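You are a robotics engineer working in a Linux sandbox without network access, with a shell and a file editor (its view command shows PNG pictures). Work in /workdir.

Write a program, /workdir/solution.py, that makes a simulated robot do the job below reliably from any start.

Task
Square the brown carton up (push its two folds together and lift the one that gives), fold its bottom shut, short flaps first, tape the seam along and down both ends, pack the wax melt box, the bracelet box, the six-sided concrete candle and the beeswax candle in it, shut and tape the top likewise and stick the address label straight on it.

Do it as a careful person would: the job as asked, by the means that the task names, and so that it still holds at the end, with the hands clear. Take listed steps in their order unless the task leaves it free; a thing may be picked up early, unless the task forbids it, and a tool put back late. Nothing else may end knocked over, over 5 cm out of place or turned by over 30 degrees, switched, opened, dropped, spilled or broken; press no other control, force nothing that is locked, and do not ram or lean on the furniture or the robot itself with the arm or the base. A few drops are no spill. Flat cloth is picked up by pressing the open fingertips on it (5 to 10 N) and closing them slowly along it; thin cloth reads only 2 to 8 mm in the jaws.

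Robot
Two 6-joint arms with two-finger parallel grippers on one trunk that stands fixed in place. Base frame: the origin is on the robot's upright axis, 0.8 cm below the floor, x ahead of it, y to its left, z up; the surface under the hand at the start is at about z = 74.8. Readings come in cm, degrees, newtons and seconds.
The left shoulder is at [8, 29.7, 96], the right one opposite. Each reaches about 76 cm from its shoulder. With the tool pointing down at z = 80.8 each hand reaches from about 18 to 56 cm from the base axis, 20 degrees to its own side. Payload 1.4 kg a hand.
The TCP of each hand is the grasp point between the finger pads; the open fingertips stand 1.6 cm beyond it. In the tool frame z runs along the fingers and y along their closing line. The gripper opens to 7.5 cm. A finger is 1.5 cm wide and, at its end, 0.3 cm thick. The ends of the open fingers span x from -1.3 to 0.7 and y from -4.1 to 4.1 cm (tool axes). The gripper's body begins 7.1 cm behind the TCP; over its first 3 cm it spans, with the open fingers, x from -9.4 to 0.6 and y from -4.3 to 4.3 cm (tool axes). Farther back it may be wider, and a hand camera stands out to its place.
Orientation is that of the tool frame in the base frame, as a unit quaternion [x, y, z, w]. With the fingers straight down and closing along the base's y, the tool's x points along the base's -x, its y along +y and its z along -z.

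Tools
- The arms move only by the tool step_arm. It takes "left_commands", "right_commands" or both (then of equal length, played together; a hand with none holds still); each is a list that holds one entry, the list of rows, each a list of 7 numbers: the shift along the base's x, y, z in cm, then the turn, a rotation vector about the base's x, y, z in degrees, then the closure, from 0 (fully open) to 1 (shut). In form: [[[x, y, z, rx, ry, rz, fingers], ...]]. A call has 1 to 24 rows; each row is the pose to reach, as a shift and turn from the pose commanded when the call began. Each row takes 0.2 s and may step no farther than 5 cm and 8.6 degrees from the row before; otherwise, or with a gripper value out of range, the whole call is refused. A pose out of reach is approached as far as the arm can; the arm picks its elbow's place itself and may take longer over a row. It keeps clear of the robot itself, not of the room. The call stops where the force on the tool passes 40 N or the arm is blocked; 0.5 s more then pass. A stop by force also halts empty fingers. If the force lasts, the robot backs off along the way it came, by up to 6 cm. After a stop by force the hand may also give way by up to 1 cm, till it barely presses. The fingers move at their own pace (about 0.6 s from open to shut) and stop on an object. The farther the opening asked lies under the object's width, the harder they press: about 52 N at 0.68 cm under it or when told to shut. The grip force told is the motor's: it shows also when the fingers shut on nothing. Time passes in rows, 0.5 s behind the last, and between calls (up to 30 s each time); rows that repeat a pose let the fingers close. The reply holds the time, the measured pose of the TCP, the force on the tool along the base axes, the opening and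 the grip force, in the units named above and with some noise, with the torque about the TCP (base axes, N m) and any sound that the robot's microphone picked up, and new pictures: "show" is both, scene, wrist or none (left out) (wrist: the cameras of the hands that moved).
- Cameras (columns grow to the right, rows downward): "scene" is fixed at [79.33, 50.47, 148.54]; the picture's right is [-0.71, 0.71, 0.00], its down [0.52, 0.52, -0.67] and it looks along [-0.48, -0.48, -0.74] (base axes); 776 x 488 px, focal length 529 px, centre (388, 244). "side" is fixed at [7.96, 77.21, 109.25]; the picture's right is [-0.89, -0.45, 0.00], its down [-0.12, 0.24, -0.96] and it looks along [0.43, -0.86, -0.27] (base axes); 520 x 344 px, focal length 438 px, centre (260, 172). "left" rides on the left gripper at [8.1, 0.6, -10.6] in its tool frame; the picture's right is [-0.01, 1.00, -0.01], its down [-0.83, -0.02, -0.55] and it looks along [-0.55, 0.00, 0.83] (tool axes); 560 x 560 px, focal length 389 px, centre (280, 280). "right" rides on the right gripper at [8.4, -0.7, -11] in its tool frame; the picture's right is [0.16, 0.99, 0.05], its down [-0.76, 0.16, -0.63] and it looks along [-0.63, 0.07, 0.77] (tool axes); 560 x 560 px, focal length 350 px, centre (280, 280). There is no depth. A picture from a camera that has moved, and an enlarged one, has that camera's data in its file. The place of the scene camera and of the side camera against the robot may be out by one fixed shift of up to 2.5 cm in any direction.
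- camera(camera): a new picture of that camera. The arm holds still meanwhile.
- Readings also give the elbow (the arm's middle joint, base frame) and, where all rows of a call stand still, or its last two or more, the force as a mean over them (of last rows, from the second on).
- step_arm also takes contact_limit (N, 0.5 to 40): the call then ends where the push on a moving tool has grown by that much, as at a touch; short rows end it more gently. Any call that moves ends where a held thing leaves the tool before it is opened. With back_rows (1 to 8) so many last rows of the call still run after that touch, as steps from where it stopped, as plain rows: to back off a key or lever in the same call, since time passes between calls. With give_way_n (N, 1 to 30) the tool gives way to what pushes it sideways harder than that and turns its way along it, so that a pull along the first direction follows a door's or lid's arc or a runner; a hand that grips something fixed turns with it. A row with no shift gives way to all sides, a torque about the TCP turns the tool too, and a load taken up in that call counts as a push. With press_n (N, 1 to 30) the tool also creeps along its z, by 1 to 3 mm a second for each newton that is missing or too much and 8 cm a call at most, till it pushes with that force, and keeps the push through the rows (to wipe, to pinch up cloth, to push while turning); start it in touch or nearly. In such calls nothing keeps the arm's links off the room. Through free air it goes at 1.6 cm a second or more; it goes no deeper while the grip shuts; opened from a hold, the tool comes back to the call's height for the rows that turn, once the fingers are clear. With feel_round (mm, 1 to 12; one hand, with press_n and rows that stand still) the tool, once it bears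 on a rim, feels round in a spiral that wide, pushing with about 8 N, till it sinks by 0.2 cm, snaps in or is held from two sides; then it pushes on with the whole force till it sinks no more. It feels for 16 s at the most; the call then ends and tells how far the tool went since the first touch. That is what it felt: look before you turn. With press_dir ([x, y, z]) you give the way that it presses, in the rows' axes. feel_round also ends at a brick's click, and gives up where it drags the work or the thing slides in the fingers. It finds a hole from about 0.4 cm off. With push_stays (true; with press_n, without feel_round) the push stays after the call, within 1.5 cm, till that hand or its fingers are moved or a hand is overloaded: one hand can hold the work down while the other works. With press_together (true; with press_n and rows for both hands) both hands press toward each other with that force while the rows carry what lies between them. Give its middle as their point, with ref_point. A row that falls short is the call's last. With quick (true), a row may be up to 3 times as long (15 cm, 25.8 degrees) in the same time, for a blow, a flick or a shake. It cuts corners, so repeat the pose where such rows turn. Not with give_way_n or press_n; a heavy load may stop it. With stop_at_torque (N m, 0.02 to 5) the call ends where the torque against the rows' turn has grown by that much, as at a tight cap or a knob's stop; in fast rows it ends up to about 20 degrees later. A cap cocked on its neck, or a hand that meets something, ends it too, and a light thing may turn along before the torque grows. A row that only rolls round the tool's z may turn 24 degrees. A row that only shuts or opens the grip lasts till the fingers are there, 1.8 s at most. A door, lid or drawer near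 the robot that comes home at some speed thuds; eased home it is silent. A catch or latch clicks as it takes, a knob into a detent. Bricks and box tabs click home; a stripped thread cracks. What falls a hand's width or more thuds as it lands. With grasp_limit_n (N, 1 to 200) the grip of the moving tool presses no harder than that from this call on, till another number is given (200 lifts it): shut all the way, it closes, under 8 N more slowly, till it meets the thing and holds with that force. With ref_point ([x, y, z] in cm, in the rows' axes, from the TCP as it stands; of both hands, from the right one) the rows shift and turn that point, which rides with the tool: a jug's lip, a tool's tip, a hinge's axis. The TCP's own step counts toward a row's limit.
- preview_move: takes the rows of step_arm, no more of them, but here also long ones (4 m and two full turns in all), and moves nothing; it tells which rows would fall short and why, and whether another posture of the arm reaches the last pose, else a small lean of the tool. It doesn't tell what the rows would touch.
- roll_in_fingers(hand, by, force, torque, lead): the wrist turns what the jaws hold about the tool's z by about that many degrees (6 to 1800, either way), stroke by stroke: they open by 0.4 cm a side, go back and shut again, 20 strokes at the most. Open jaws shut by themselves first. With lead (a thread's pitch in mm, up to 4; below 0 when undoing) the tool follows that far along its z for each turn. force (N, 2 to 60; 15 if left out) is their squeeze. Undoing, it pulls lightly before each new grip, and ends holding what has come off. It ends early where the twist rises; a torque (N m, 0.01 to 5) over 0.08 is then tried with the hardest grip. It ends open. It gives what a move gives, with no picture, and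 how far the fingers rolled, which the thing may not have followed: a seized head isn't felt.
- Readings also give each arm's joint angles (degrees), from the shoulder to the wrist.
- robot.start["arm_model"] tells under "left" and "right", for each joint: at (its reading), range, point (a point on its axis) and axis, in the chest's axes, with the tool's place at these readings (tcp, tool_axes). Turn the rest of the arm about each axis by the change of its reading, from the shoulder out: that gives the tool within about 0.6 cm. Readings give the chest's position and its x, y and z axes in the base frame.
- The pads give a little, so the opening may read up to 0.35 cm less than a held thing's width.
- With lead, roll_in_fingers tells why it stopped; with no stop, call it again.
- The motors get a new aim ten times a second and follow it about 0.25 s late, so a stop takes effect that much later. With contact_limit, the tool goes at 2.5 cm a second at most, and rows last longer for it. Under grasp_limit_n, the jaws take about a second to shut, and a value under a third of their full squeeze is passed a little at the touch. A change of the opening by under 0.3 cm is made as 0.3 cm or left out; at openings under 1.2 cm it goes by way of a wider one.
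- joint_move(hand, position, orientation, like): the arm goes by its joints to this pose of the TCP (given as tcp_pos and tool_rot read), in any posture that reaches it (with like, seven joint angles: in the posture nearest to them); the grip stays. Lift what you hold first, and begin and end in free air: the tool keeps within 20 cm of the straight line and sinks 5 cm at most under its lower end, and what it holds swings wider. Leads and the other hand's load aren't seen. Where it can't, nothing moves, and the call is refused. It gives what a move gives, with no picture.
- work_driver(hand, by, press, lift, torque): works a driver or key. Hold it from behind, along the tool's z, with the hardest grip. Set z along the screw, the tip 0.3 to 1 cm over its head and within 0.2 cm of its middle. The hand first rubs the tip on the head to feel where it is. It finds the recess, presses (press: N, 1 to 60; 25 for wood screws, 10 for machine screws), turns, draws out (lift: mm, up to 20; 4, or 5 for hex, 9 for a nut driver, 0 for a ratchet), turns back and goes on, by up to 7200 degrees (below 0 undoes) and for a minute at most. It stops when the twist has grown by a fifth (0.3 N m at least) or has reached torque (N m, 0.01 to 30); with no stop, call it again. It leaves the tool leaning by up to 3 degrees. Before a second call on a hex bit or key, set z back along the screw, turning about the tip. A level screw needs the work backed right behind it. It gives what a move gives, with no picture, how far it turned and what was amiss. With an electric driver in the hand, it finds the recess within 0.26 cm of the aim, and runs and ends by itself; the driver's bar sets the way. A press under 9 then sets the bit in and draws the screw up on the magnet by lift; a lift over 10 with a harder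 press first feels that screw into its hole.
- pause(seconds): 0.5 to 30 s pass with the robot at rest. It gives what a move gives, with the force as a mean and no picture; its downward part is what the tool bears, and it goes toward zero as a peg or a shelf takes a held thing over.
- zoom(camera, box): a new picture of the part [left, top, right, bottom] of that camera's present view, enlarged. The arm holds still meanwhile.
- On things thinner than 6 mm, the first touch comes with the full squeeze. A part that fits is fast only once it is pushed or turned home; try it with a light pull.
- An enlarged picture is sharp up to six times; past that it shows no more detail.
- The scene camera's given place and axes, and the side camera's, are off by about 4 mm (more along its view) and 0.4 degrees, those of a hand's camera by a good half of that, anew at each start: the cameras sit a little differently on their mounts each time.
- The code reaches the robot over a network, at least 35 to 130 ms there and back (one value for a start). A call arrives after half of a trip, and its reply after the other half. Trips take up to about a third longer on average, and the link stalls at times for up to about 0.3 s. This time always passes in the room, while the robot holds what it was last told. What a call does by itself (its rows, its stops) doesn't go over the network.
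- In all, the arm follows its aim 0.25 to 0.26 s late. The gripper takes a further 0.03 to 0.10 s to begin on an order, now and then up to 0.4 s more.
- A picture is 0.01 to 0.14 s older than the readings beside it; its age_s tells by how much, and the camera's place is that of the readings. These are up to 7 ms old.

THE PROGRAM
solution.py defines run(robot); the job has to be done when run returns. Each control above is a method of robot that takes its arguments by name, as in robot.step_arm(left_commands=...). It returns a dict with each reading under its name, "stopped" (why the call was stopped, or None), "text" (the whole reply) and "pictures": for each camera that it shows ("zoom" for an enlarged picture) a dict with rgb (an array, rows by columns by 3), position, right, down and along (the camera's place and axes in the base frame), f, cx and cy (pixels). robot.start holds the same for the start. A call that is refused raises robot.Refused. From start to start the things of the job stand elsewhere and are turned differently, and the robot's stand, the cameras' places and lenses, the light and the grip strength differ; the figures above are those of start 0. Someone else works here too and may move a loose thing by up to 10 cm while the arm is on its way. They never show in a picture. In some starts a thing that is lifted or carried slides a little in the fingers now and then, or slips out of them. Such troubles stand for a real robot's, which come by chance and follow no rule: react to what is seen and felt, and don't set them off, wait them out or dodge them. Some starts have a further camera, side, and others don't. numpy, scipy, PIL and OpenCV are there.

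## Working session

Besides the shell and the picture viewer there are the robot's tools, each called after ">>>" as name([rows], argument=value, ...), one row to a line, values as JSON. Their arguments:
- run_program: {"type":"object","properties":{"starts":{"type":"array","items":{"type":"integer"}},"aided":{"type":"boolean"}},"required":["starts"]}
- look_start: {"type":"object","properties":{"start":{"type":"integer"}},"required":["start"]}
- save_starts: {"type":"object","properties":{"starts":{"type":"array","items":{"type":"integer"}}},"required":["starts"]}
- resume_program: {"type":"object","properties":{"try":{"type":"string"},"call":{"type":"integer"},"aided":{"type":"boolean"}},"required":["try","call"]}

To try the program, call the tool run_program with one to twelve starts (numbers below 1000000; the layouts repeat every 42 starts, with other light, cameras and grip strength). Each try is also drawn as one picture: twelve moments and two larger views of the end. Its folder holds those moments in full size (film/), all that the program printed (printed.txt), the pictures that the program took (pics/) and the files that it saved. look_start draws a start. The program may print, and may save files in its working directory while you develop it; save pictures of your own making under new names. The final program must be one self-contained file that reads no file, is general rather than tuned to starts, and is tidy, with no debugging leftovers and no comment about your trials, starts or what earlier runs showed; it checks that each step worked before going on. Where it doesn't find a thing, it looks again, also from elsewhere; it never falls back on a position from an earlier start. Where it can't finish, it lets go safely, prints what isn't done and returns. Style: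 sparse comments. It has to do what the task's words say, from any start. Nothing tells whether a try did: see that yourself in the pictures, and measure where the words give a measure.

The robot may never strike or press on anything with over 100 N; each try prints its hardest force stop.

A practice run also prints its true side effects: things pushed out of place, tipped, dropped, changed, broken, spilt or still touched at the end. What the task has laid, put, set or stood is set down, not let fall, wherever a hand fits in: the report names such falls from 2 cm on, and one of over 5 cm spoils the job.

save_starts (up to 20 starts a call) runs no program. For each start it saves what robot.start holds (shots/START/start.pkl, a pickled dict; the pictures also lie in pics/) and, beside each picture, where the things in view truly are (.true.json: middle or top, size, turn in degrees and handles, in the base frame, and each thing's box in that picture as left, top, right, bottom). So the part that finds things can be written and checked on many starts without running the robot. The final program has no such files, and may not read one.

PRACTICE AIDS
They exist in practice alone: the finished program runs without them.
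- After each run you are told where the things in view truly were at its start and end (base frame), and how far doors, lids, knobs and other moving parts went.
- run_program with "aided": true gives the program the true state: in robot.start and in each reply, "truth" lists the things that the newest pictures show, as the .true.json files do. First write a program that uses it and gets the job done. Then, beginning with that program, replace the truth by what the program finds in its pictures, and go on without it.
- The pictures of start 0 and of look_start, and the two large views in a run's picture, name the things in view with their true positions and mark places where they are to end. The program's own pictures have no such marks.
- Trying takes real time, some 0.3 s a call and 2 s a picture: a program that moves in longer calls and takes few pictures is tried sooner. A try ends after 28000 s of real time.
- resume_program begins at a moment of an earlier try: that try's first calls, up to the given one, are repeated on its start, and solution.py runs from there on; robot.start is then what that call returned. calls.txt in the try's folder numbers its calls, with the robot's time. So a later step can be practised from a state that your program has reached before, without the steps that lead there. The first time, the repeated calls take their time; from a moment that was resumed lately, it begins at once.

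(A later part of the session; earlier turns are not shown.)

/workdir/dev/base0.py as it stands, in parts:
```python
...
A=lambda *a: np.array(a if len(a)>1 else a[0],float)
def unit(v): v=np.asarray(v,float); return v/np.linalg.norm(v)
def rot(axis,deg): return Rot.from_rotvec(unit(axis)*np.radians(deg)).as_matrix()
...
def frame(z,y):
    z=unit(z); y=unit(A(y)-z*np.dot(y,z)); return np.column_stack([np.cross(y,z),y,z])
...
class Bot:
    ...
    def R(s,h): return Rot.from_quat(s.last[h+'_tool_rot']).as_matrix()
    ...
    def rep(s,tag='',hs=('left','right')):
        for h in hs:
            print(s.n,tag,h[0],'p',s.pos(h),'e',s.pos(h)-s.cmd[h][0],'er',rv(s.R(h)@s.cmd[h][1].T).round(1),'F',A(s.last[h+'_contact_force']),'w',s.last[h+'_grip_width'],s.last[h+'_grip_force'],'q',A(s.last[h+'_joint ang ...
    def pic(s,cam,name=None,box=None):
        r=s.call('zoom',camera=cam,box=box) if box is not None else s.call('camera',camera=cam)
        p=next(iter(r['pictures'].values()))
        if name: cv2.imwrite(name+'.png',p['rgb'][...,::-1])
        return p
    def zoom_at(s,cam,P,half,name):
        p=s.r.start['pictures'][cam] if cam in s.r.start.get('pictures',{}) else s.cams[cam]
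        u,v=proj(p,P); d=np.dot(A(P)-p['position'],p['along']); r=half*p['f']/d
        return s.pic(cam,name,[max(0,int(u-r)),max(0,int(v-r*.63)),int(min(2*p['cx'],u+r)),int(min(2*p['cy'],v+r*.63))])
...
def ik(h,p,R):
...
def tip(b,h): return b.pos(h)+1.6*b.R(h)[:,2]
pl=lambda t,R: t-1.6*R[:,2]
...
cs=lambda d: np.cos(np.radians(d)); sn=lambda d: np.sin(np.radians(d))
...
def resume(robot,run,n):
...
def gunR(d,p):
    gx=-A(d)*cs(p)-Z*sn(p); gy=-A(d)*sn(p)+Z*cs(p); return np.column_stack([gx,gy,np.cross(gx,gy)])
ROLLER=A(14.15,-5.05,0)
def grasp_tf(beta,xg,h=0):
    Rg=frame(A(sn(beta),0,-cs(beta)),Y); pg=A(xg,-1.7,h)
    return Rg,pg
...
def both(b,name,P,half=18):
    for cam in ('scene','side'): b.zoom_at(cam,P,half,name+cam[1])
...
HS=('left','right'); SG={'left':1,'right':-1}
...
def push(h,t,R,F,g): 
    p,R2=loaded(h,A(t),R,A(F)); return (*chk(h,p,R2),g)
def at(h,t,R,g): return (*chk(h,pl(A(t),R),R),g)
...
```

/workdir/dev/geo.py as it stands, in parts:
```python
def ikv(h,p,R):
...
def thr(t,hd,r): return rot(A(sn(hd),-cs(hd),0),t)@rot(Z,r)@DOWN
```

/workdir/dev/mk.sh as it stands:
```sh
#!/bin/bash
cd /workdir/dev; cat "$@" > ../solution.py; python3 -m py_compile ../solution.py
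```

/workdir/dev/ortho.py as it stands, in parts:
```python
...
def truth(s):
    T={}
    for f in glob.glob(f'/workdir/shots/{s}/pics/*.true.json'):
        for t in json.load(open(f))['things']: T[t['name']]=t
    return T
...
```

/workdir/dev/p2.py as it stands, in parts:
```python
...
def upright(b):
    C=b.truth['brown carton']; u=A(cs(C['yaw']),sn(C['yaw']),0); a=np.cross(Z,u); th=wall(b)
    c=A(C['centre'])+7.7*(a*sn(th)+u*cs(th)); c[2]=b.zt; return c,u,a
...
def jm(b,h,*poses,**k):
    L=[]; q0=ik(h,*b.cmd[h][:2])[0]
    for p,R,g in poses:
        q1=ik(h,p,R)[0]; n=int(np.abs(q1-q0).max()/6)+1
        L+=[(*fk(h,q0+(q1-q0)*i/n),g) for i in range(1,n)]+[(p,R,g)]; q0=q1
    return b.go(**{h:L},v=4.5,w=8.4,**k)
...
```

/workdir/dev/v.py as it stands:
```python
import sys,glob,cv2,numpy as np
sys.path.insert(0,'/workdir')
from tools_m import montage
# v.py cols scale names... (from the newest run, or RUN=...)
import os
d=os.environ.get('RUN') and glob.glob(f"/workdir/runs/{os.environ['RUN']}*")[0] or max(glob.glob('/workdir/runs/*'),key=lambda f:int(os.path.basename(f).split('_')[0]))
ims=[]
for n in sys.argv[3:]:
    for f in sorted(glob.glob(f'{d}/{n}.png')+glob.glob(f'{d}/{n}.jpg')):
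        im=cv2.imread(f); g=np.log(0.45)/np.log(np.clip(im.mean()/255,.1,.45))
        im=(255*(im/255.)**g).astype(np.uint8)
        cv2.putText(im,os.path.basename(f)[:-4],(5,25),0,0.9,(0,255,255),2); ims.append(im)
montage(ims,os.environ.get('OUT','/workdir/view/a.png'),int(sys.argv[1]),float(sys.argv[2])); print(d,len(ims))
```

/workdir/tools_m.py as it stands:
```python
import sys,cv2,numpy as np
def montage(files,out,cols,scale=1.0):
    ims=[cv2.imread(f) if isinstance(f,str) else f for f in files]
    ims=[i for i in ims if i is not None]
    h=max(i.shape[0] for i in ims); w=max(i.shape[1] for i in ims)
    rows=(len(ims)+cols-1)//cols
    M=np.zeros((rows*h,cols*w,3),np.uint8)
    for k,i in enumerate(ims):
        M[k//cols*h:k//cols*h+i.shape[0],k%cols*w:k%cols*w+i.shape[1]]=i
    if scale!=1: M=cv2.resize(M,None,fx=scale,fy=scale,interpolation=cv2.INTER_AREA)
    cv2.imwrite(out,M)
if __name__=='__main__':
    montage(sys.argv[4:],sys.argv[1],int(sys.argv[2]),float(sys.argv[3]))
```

```bash
cd /workdir; cat > dev/t6.py <<'E'
exec(open('/workdir/dev/base0.py').read()); exec(open('/workdir/dev/geo.py').read())
QHI[2]=157
xs=np.arange(42,53,2); ys=np.arange(-5,16,5); C=A([[(x,y,74.2) for y in ys] for x in xs])
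def m(hd,rim,tf,s,z,p,yw=0):
    d=-A(cs(hd),sn(hd),0); G=rot(Z,yw)@gunR(d,p)
    pp=C+s*d+(rim+z)*Z+G@(tf[1]-ROLLER); R=np.broadcast_to(G@tf[0],C.shape[:2]+(3,3))
    return ikv('right',pp,R)[1]
def tot(hd,rim,tf):
    f=np.minimum(m(hd,rim,tf,-13.3,-3,57,-9),m(hd,rim,tf,-13.5,2.5,42))
    n=np.max([np.minimum(m(hd,rim,tf,12.6,1,p),m(hd,rim,tf,11,-5,p)) for p in (25,31,37)],0)
    k=np.min([np.max([m(hd,rim,tf,s,1,p) for p in (25,35,45,55)],0) for s in (-5,0,5,9)],0)
    return f,np.minimum(np.minimum(k,n),m(hd,rim,tf,11,-5,54))
for beta in (43,52):
  for rim in (18.4,11.2):
    print('beta',beta,'rim',rim,' x',xs,'y',ys)
    for hd in (0,10,15,20,25,30):
        f,n=tot(hd,rim,grasp_tf(beta,-6,-.7)); T=np.minimum(f,n)
        print(str(hd).ljust(2),*['|'+' '.join('%3d'%max(v,-20) for v in r) for r in T])
E
python3 dev/t6.py
```

```text
beta 43 rim 18.4  x [42 44 46 48 50 52] y [-5  0  5 10 15]
0  |-11 -16 -20 -20 -20 | -8 -13 -18 -20 -20 | -5 -11 -15 -19 -20 | -2  -9 -14 -17 -19 |  0  -7 -12 -15 -18 |  0  -5 -10 -14 -20
10 | -3  -3  -7 -12 -15 | -3  -2  -5 -10 -13 | -1   0  -3  -8 -11 |  0   1  -1  -6 -15 |  2   3   0  -4 -20 |  4   5   0 -20 -20
15 | -1  -2   0  -5  -9 |  0  -1   1  -3  -7 |  1   0   2  -1  -5 |  3   2   3   0 -20 |  6   5   4 -18 -20 |  9   8 -15 -20 -20
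20 |  3   0   0   0  -3 |  5   1   1   2  -1 |  7   3   4   3 -20 | 10   6   6  -8 -20 | 12   9  -2 -20 -20 |  5 -15 -20 -20 -20
25 |  5   3   2   4   1 | 10   6   4   6 -18 | 15   9   7   0 -20 | 18  12   3 -20 -20 |  8  -3 -20 -20 -20 |-20 -20 -20 -20 -20
30 | -9  10   6   6 -16 | -5  13   9   3 -20 | -1  17   6 -20 -20 |  1   1 -20 -20 -20 |-20 -20 -20 -20 -20 |-20 -20 -20 -20 -20
beta 43 rim 11.2  x [42 44 46 48 50 52] y [-5  0  5 10 15]
0  |-19 -16 -20 -20 -20 |-19 -13 -18 -20 -20 |-17 -11 -15 -19 -20 |-15  -9 -14 -17 -19 |-13  -7 -12 -15 -18 |-10  -5 -10 -14 -16
10 |-20 -18 -12 -12 -15 |-19 -17 -10 -10 -13 |-17 -14  -8  -8 -11 |-14 -12  -6  -6  -9 |-11  -8  -3  -4  -8 | -7  -5   0  -2 -18
15 |-17 -18 -14  -6  -9 |-16 -16 -12  -4  -7 |-13 -13  -9  -2  -5 |-10 -10  -6   0  -4 | -6  -6  -3   0  -5 | -3  -3   0   1 -20
20 |-12 -16 -14  -8  -3 | -9 -13 -11  -5  -1 | -6 -10  -8  -2   0 | -3  -6  -4   0   0 |  0  -2   0   4 -20 |  4   1   3 -17 -20
25 | -2 -11 -11  -7   0 |  0  -7  -8  -4   2 |  3  -3  -4  -1   3 |  6   0   0   2 -20 | 10   4   3  -8 -20 | 14   8  -5 -20 -20
30 |  7  -2  -6  -5   0 | 10   1  -2  -1   3 | 13   5   1   2 -18 | 17   9   5   0 -20 | 19  13   1 -20 -20 |  4 -15 -20 -20 -20
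beta 52 rim 18.4  x [42 44 46 48 50 52] y [-5  0  5 10 15]
0  |-20 -19 -20 -20 -20 |-15 -16 -20 -20 -20 |-10 -13 -18 -20 -20 | -6 -11 -16 -19 -20 | -4  -9 -14 -17 -20 | -1  -7 -12 -18 -20
10 | -1  -7 -10 -14 -17 |  0  -3  -7 -11 -14 |  0   0  -4  -9 -15 |  1   2  -2  -7 -20 |  3   4   0 -18 -20 |  5   5  -5 -20 -20
15 |  0   0  -3  -7 -10 |  1   1   0  -5  -8 |  2   2   2  -2 -20 |  3   4   3  -3 -20 |  5   6   4 -20 -20 |  8   5 -20 -20 -20
20 |  3   1   2   0  -4 |  4   2   3   2 -18 |  6   4   5   3 -20 |  8   6   7 -20 -20 | 10   8 -16 -20 -20 |  4 -17 -20 -20 -20
25 |  9   3   3   5  -6 | 10   5   5   6 -20 | 12   7   7 -16 -20 | 14  10  -2 -20 -20 | 10  -4 -20 -20 -20 |-19 -20 -20 -20 -20
30 | -2   8   5   7 -20 |  3  10   8  -3 -20 |  8  13   4 -20 -20 | 13   3 -20 -20 -20 |-13 -20 -20 -20 -20 |-20 -20 -20 -20 -20
beta 52 rim 11.2  x [42 44 46 48 50 52] y [-5  0  5 10 15]
0  |-20 -19 -20 -20 -20 |-16 -16 -20 -20 -20 |-13 -13 -18 -20 -20 |-12 -11 -16 -19 -20 |-10  -9 -14 -17 -20 | -8  -7 -12 -15 -18
10 |-16 -14 -10 -14 -17 |-16 -13  -7 -11 -14 |-15 -12  -6  -9 -12 |-13 -10  -4  -7 -10 |-11  -8  -1  -5  -9 | -8  -5   0  -3 -20
15 |-15 -15 -11  -7 -10 |-15 -14  -9  -5  -8 |-13 -12  -7  -2  -6 |-11 -10  -5   0  -4 | -8  -7  -2   0 -20 | -5  -4   0  -1 -20
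20 |-12 -15 -12  -6  -4 |-11 -13 -10  -4  -2 | -9 -10  -8  -2   0 | -6  -8  -5   0 -15 | -3  -4  -2   3 -20 |  0  -1   1 -20 -20
25 | -6 -12 -11  -7   0 | -4  -9  -9  -4   2 | -2  -6  -6  -1   1 |  0  -3  -2   1 -20 |  4   0   0 -15 -20 |  7   4  -2 -20 -20
30 |  1  -6  -8  -6   0 |  4  -3  -5  -3   2 |  6   0  -2   0 -20 | 10   3   1   0 -20 | 13   7   5 -20 -20 | 13   2 -20 -20 -20
```

```bash
cd /workdir
cat > dev/e16.py <<'E'
def run(robot):
    b=resume(robot,'046',129); b.zt=74.8
    c,u,a=upright(b)
    def swing(tag):
        T=b.truth; v=None
        for n,k in (('right wall',1),('left wall',-1)):
            if 'brown carton '+n in b.last_names: v=A(T['brown carton '+n]['axis'])
        print(b.n,tag,T['brown carton']['centre'],T['brown carton']['yaw'],T['brown carton']['tilt'],'axis',v, None if v is None else round(np.degrees(np.arctan2(v@u,v[2]))),tip(b,'left').round(1),tip(b,'right').round(1))
    def Rs(h,u):
        a=np.cross(Z,u)
        z=unit(a-.3*Z) if h=='left' else unit(-a-.25*Z-u*np.tan(np.arctan2(-u[1],-u[0])-.07))
        best=max(range(-180,180,10),key=lambda r:(lambda R:min(ik(h,pl(c-SG[h]*8*a+9*Z,R),R)[1],20)+10*min(-R[2,0],.4)-10*max(-R[2,0]-.6,0))(rot(z,r)@frame(z,u)))
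        return rot(z,best)@frame(z,u)
    u1=-A(cs(12),sn(12),0); R0={h:Rs(h,u) for h in HS}; R1={h:Rs(h,u1) for h in HS}
    for h in HS:
        z0,z1=R0[h][:,2],R1[h][:,2]; R1[h]=rot(np.cross(z0,z1),np.degrees(np.arccos(z0@z1)))@R0[h]
    def P(h,u,R,s,z,o,F):
        a=np.cross(Z,u); return push(h,c+s*u+z*Z-SG[h]*a*(7.9+o),R[h],SG[h]*a*F,1)
    def go(tag,*L,v=.8):
        r=b.go(**{h:[P(h,*x) for x in L] for h in HS},v=v,hold=3); b.last_names=[t['name'] for t in r['truth']]; swing(tag)
    for h in HS: jm(b,h,at(h,c-SG[h]*a*17+6*u+24*Z,thr(45,-SG[h]*40,0),1),P(h,u,R0,2.5,14,4,0))
    b.pic('scene')
    go('near',(u,R0,2.5,8.3,2,0),v=1.5); go('hold',(u,R0,2.5,8.3,0,0),(u,R0,2.5,8.3,0,7),v=.4); b.rep()
    go('yaw',(u1,R1,2.5,8.3,0,7)); b.rep()
    for z in (10,12,15,19): go(z,(u1,R1,2.5,z,0,7))
    both(b,'a',c+Z*15,28)
    for s,z in ((2.5,16.5),(8,15),(8,12),(6,10)): go(z,(u1,R1,s,z,0,7))
    both(b,'b',c+Z*15,28)
E
dev/mk.sh base0.py geo.py p1.py p2.py p3.py e16.py
```

```text
(no output)
```

>>> resume_program(try="046_start0", call=129, aided=true)

```text
start 0: the program ran to its end; ended at 418 s after 19 calls; force stops 0; side effects: parcel carton is still touched; parcel carton back is still touched; picture: runs/049_start0/film.png
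truly, at the start (base frame, cm): brown carton middle [42.5, 2.2, 75.0], turned -105.0 degrees; wax melt box middle [27.2, 27.2, 76.1], turned -126.0 degrees; brown carton inside top [37.9, 3.4, 82.6], turned -105.0 degrees; bracelet box middle [52.2, 29.0, 76.2], turned 141.0 degrees; six-sided concrete candle middle [38.9, 31.5, 77.0], turned 159.0 degrees; beeswax candle middle [33.1, 36.9, 78.6], turned -90.0 degrees; address label middle [43.3, -48.4, 82.3], turned -105.0 degrees; brown carton back bottom flap middle [29.7, -9.9, 75.9], turned to 0.0 degrees (shut 90.0, open 0.0); brown carton right bottom flap middle [29.3, -12.9, 75.2], turned to -0.0 degrees (shut 90.0, open 0.0); brown carton back wall middle [38.6, -12.3, 75.9], turned to 178.0 degrees (shut 90.0, open 0.0); brown carton front bottom flap middle [33.7, 4.5, 75.0], turned to 0.0 degrees (shut 90.0, open 0.0); brown carton left bottom flap middle [34.8, 7.4, 75.6], turned to 0.0 degrees (shut 90.0, open 0.0); brown carton left wall middle [43.3, 5.1, 75.6], turned to 2.0 degrees (shut 90.0, open 0.0); brown carton back top flap middle [47.4, -14.7, 75.9], turned to 0.0 degrees (shut 90.0, open 0.0); brown carton front top flap middle [51.3, -0.2, 75.0], turned to 0.0 degrees (shut 90.0, open 0.0); brown carton left top flap middle [51.7, 2.8, 75.6], turned to 0.0 degrees (shut 90.0, open 0.0)
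truly, at the end (base frame, cm): brown carton middle [39.0, 6.5, 85.6], turned 104.0 degrees; wax melt box middle [27.2, 27.2, 76.1], turned -126.0 degrees; brown carton inside top [45.5, 0.2, 85.8], turned 104.0 degrees; bracelet box middle [52.8, 29.5, 76.2], turned 143.0 degrees; six-sided concrete candle middle [38.9, 31.5, 77.0], turned 159.0 degrees; beeswax candle middle [33.1, 36.9, 78.6], turned -90.0 degrees; address label middle [43.3, -48.4, 82.3], turned -105.0 degrees; brown carton back wall middle [42.8, -8.4, 85.6], turned to 88.9 degrees (shut 90.0, open 0.0); brown carton back top flap middle [33.9, -10.6, 85.6], turned to 0.3 degrees (shut 90.0, open 0.0); brown carton front top flap middle [30.2, 4.2, 85.6], turned to 1.0 degrees (shut 90.0, open 0.0); brown carton back bottom flap middle [47.0, -3.4, 85.6], turned to 90.0 degrees (shut 90.0, open 0.0); brown carton front bottom flap middle [45.1, 4.1, 85.7], turned to 90.2 degrees (shut 90.0, open 0.0); brown carton right wall middle [40.8, -0.8, 96.3], turned to 91.2 degrees (shut 90.0, open 0.0); brown carton right bottom flap middle [45.6, 0.4, 92.5], turned to 89.9 degrees (shut 90.0, open 0.0); brown carton right top flap middle [32.4, -2.9, 96.3], turned to 0.0 degrees (shut 90.0, open 0.0); brown carton left bottom flap middle [45.7, 0.0, 78.8], turned to 89.9 degrees (shut 90.0, open 0.0)
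truly, parts that move: brown carton back bottom flap turns from 90 (shut) to 0 (open) degrees: 0 at the start, 0 to 90.3 on the way, 90 at the end; brown carton right bottom flap turns from 90 (shut) to 0 (open) degrees: -0 at the start, -0 to 90 on the way, 89.9 at the end; brown carton back wall turns from 90 (shut) to 0 (open) degrees: 178 at the start, 88.8 to 178 on the way, 88.9 at the end; brown carton front bottom flap turns from 90 (shut) to 0 (open) degrees: 0 at the start, 0 to 90.3 on the way, 90.2 at the end; brown carton left bottom flap turns from 90 (shut) to 0 (open) degrees: 0 at the start, 0 to 90 on the way, 89.9 at the end; brown carton left wall turns from 90 (shut) to 0 (open) degrees: 2 at the start, 2 to 91.2 on the way, 91.2 at the end; brown carton back top flap turns from 90 (shut) to 0 (open) degrees: 0 at the start, 0 to 1.6 on the way, 0.3 at the end; brown carton front top flap turns from 90 (shut) to 0 (open) degrees: 0 at the start, -4.5 to 1.7 on the way, 1 at the end
IK!  left [ 13.  12. 157. -55.  47.  44.] -7
IK!  left [ 16.  33. 154. -74.  50.  46.] -4
134 near [40.3, 5.6, 87.7] -147.0 90 axis [0. 0. 1.] 0 [37.2  6.4 83.1] [ 46.4 -10.4  83.6]
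IK!  left [ 19.  34. 150. -73.  53.  47.] 0
IK!  left [ 19.  34. 150. -75.  53.  47.] 0
135 hold [40.4, 6.4, 87.7] -148.0 90 axis [0. 0. 1.] 0 [38.6  4.6 83.6] [45.3 -8.8 83.4]
135  l p [37.79  5.9  84.02] e [-0.23  0.16 -0.5 ] er [ 0.3  1.  -0.6] F [-4.8  7.9  4. ] w 0.0 26.6 q [ 19.  34. 150. -74.  52.  47.]
135  r p [ 45.45 -10.32  83.77] e [-0.27 -0.67 -0.14] er [-2.7  5.4 -1. ] F [ 9.5 -9.7 10.4] w 0.0 35.4 q [  6.  56.  81.  42.  13. -27.]
136 yaw [43.5, 7.1, 87.7] -169.0 90 axis [0.   0.01 1.  ] 0 [41.2  6.2 83.7] [42.7 -8.9 83.6]
136  l p [40.86  7.72 84.12] e [ 0.68 -0.    0.17] er [-0.4 -1.5  0.9] F [-3.8  2.9  5.4] w 0.0 27.3 q [ 10.  37. 129. -41.  28.  32.]
136  r p [ 42.84 -10.41  83.93] e [-0.43 -0.53 -0.08] er [-1.9  5.5 -0.8] F [ 6.6 -7.9  5.1] w 0.0 36.1 q [  6.  50.  92.  36.  13. -28.]
137 10 [43.4, 7.3, 88.7] -167.0 91 axis [0.07 0.   1.  ] -3 [41.   6.4 85. ] [42.9 -8.7 84.5]
138 12 [43.7, 7.5, 90.1] -165.0 91 axis [0.23 0.04 0.97] -13 [40.8  6.4 86.9] [43.1 -8.6 86.5]
139 15 [44.1, 7.7, 92.0] -162.0 93 axis [0.53 0.12 0.84] -31 [40.8  6.4 90. ] [43.1 -8.6 89.6]
140 19 [41.0, 7.5, 90.8] 2.0 100 axis [ 0.73  0.31 -0.61] -128 [40.8  6.3 93.8] [43.2 -8.7 93.3]
143 16.5 [40.8, 7.4, 88.7] 4.0 99 axis [ 0.73  0.29 -0.62] -129 [40.7  6.3 91.8] [43.1 -8.7 91.6]
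144 15 [36.5, 6.3, 87.8] 4.0 94 axis [ 0.91  0.28 -0.3 ] -108 [34.8  5.3 90.3] [37.5 -9.7 90.1]
145 12 [37.8, 6.3, 85.6] 105.0 89 axis [0.97 0.25 0.  ] -90 [35.1  5.3 87.3] [37.6 -9.7 87.7]
146 10 [39.0, 6.5, 85.6] 104.0 89 axis [0.97 0.24 0.  ] -90 [36.6  5.5 86. ] [39.4 -9.4 85.9]
```

```bash
cd /workdir; python3 dev/v.py 4 0.6 'a?' 'b?'
```

```text
/workdir/runs/049_start0 4
```

View /workdir/view/a.png

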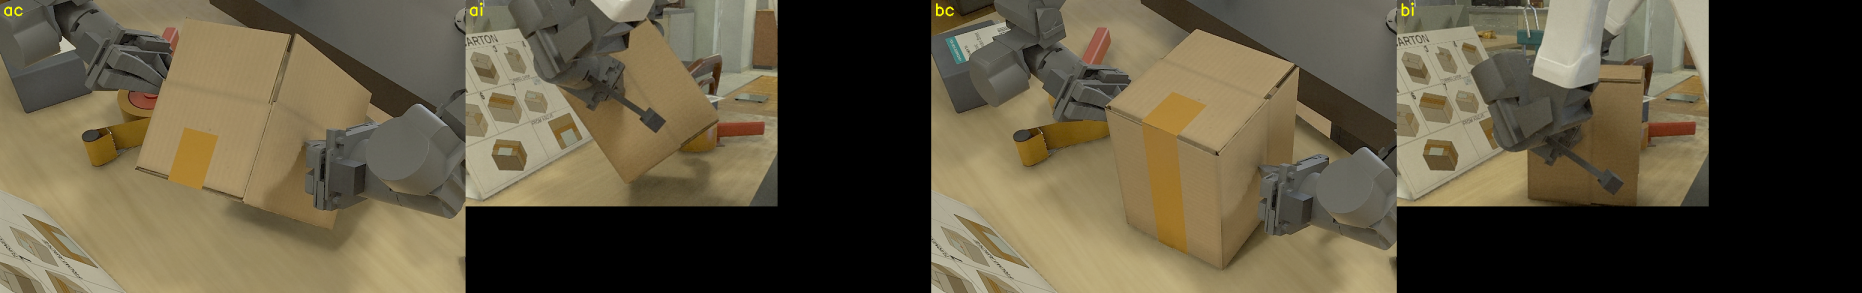

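```bash
cd /workdir; python3 - <<'E'
s=open('dev/e16.py').read()
s=s.replace("b=resume(robot,'046',129); b.zt=74.8\n    c,u,a=upright(b)","b=resume(robot,'049',140); b.zt=74.8\n    c=A(44.4,-.6,74.8); u=-A(cs(32),sn(32),0); a=np.cross(Z,u)")
i=s.index("    for h in HS: jm(")
s=s[:i]+'''    for s,z in ((8,18.5),(4,16.5),(0,14.5),(-1,12),(-1.5,9.9)): go(z,(u1,R1,s,z,0,7))
    go('off',(u1,R1,-1.5,9.9,0,0),(u1,R1,-1.5,10,3,0),(u1,R1,0,18,5,0))
    both(b,'b',c+Z*15,28)
    jm(b,'right',(A(33,-40,97),thr(15,-15,0),0),hold=2); b.pic('right','r')
    b.zoom_at('scene',A(43.3,-48.4,81),11,'l'); b.zoom_at('side',A(43.3,-48.4,81),11,'m'); print(b.truth['address label'])
'''
open('dev/e17.py','w').write(s)
E
dev/mk.sh base0.py geo.py p1.py p2.py p3.py e17.py
```

```text
(no output)
```

>>> resume_program(try="049_start0", call=140, aided=true)

```text
start 0: the program ran to its end; ended at 429 s after 12 calls; force stops 0; side effects: none; picture: runs/050_start0/film.png
truly, at the start (base frame, cm): brown carton middle [42.5, 2.2, 75.0], turned -105.0 degrees; wax melt box middle [27.2, 27.2, 76.1], turned -126.0 degrees; brown carton inside top [37.9, 3.4, 82.6], turned -105.0 degrees; bracelet box middle [52.2, 29.0, 76.2], turned 141.0 degrees; six-sided concrete candle middle [38.9, 31.5, 77.0], turned 159.0 degrees; beeswax candle middle [33.1, 36.9, 78.6], turned -90.0 degrees; address label middle [43.3, -48.4, 82.3], turned -105.0 degrees; brown carton back bottom flap middle [29.7, -9.9, 75.9], turned to 0.0 degrees (shut 90.0, open 0.0); brown carton right bottom flap middle [29.3, -12.9, 75.2], turned to -0.0 degrees (shut 90.0, open 0.0); brown carton back wall middle [38.6, -12.3, 75.9], turned to 178.0 degrees (shut 90.0, open 0.0); brown carton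 front bottom flap middle [33.7, 4.5, 75.0], turned to 0.0 degrees (shut 90.0, open 0.0); brown carton left bottom flap middle [34.8, 7.4, 75.6], turned to 0.0 degrees (shut 90.0, open 0.0); brown carton left wall middle [43.3, 5.1, 75.6], turned to 2.0 degrees (shut 90.0, open 0.0); brown carton back top flap middle [47.4, -14.7, 75.9], turned to 0.0 degrees (shut 90.0, open 0.0); brown carton front top flap middle [51.3, -0.2, 75.0], turned to 0.0 degrees (shut 90.0, open 0.0); brown carton left top flap middle [51.7, 2.8, 75.6], turned to 0.0 degrees (shut 90.0, open 0.0)
truly, at the end (base frame, cm): brown carton middle [42.1, 7.0, 80.3], turned 14.0 degrees; wax melt box middle [27.2, 27.2, 76.1], turned -126.0 degrees; bracelet box middle [52.8, 29.5, 76.2], turned 143.0 degrees; six-sided concrete candle middle [38.9, 31.5, 77.0], turned 159.0 degrees; beeswax candle middle [33.1, 36.9, 78.6], turned -90.0 degrees; address label middle [43.3, -48.4, 82.3], turned -105.0 degrees; brown carton front top flap middle [42.1, 6.9, 89.4], turned to 1.0 degrees (shut 90.0, open 0.0); brown carton right top flap middle [54.1, 2.0, 89.0], turned to -0.0 degrees (shut 90.0, open 0.0); brown carton left top flap middle [33.4, -3.0, 89.0], turned to 1.2 degrees (shut 90.0, open 0.0); brown carton front bottom flap middle [43.0, 3.3, 75.0], turned to 90.2 degrees (shut 90.0, open 0.0); red tape gun middle [36.4, -31.8, 77.7], turned 37.0 degrees; brown carton right wall middle [54.1, 2.0, 80.3], turned to 91.2 degrees (shut 90.0, open 0.0); brown carton back top flap middle [45.4, -8.0, 89.4], turned to 0.3 degrees (shut 90.0, open 0.0); brown carton left wall middle [33.3, -3.0, 80.3], turned to 91.2 degrees (shut 90.0, open 0.0); brown carton right bottom flap middle [50.4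, 1.2, 75.3], turned to 89.9 degrees (shut 90.0, open 0.0); label feeder middle [45.8, -49.1, 78.5], turned -105.0 degrees
truly, parts that move: brown carton back bottom flap turns from 90 (shut) to 0 (open) degrees: 0 at the start, 0 to 90.1 on the way, 90 at the end; brown carton right bottom flap turns from 90 (shut) to 0 (open) degrees: -0 at the start, -0 to 90 on the way, 89.9 at the end; brown carton back wall turns from 90 (shut) to 0 (open) degrees: 178 at the start, 88.8 to 178 on the way, 88.8 at the end; brown carton front bottom flap turns from 90 (shut) to 0 (open) degrees: 0 at the start, 0 to 90.3 on the way, 90.2 at the end; brown carton left bottom flap turns from 90 (shut) to 0 (open) degrees: 0 at the start, 0 to 90 on the way, 89.9 at the end; brown carton left wall turns from 90 (shut) to 0 (open) degrees: 2 at the start, 2 to 91.2 on the way, 91.2 at the end; brown carton back top flap turns from 90 (shut) to 0 (open) degrees: 0 at the start, 0 to 1.6 on the way, 0.3 at the end; brown carton front top flap turns from 90 (shut) to 0 (open) degrees: 0 at the start, 0 to 1.1 on the way, 1 at the end
141 18.5 [35.3, 6.4, 90.4] 3.0 100 axis [ 0.73  0.32 -0.6 ] -127 [35.1  5.2 93.5] [37.7 -9.8 93. ]
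142 16.5 [39.1, 7.2, 88.8] 4.0 99 axis [ 0.72  0.3  -0.63] -129 [39.1  6.1 91.8] [41.4 -9.  91.6]
143 14.5 [42.3, 7.6, 87.0] 9.0 98 axis [ 0.49  0.24 -0.84] -147 [43.3  6.9 89.9] [45.7 -8.  89.6]
144 12 [41.8, 7.3, 84.6] 13.0 96 axis [ 0.25  0.17 -0.95] -162 [43.8  7.  87.2] [46.5 -7.8 87.2]
145 9.9 [41.8, 7.3, 82.8] 13.0 96 axis [ 0.07  0.12 -0.99] -173 [44.4  7.1 85. ] [46.9 -7.7 85. ]
146 off [42.1, 7.0, 80.3] 14.0 90 axis [ 0.  0. -1.] 180 [42.  12.1 92.6] [ 46.9 -13.2  92.5]
{'name': 'address label', 'centre': [43.3, -48.4, 82.3], 'size': [7.6, 11.4, 0.0], 'yaw': -105.0, 'tilt': 0, 'foot_top_z': [82.2, 82.4]}
```

```bash
cd /workdir; python3 dev/v.py 3 0.8 'bc' r l
```

```text
/workdir/runs/050_start0 3
```

View /workdir/view/a.png

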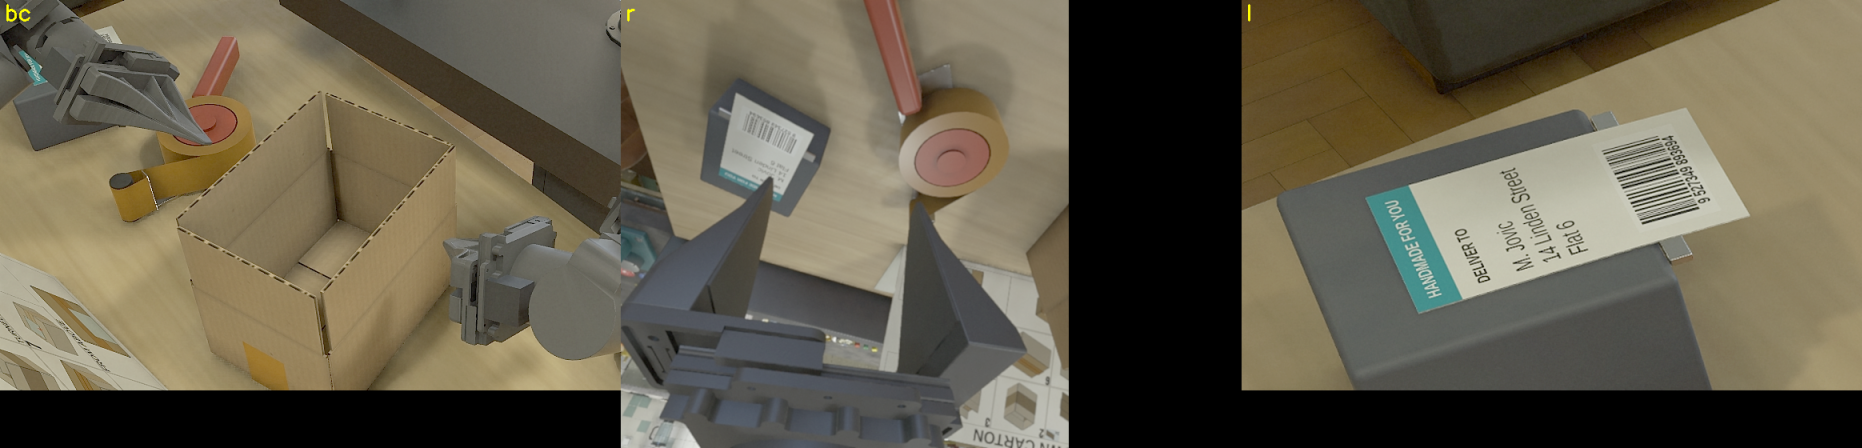

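```bash
cd /workdir && ls dev runs | head -120 && wc -l dev/*.py
```

```text
dev:
base0.py
e1.py
e10.py
e11.py
e12.py
e13.py
e14.py
e15.py
e16.py
e17.py
e2.py
e3.py
e4.py
e5.py
e6.py
e7.py
e8.py
e9.py
geo.py
lg.py
m1.py
m2.py
mk.sh
ortho.py
p1.py
p2.py
p3.py
t1.py
t2.py
t3.py
t4.py
t5.py
t6.py
v.py

runs:
002_start8
003_start8
004_start11
005_start1
006_start1
007_start1
008_start1
009_start14
010_start14
011_start14
012_start14
013_start14
014_start12
015_start14
016_start14
017_start12
018_start12
019_start12
020_start0
021_start0
022_start0
023_start0
024_start0
025_start0
026_start0
027_start0
028_start0
029_start0
030_start0
031_start0
032_start0
033_start0
034_start0
035_start0
036_start0
037_start0
038_start0
039_start0
040_start0
041_start0
042_start0
043_start0
044_start0
045_start0
046_start0
047_start0
048_start0
049_start0
050_start0
  196 dev/base0.py
   16 dev/e1.py
   13 dev/e10.py
   16 dev/e11.py
   19 dev/e12.py
   16 dev/e13.py
    9 dev/e14.py
   12 dev/e15.py
   28 dev/e16.py
   25 dev/e17.py
   33 dev/e2.py
   18 dev/e3.py
   17 dev/e4.py
   29 dev/e5.py
   29 dev/e6.py
   13 dev/e7.py
    9 dev/e8.py
   20 dev/e9.py
   54 dev/geo.py
   12 dev/lg.py
   23 dev/m1.py
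   11 dev/m2.py
   25 dev/ortho.py
   59 dev/p1.py
   68 dev/p2.py
   18 dev/p3.py
   17 dev/t1.py
    3 dev/t2.py
   14 dev/t3.py
   23 dev/t4.py
   13 dev/t5.py
   18 dev/t6.py
   13 dev/v.py
  889 total
```

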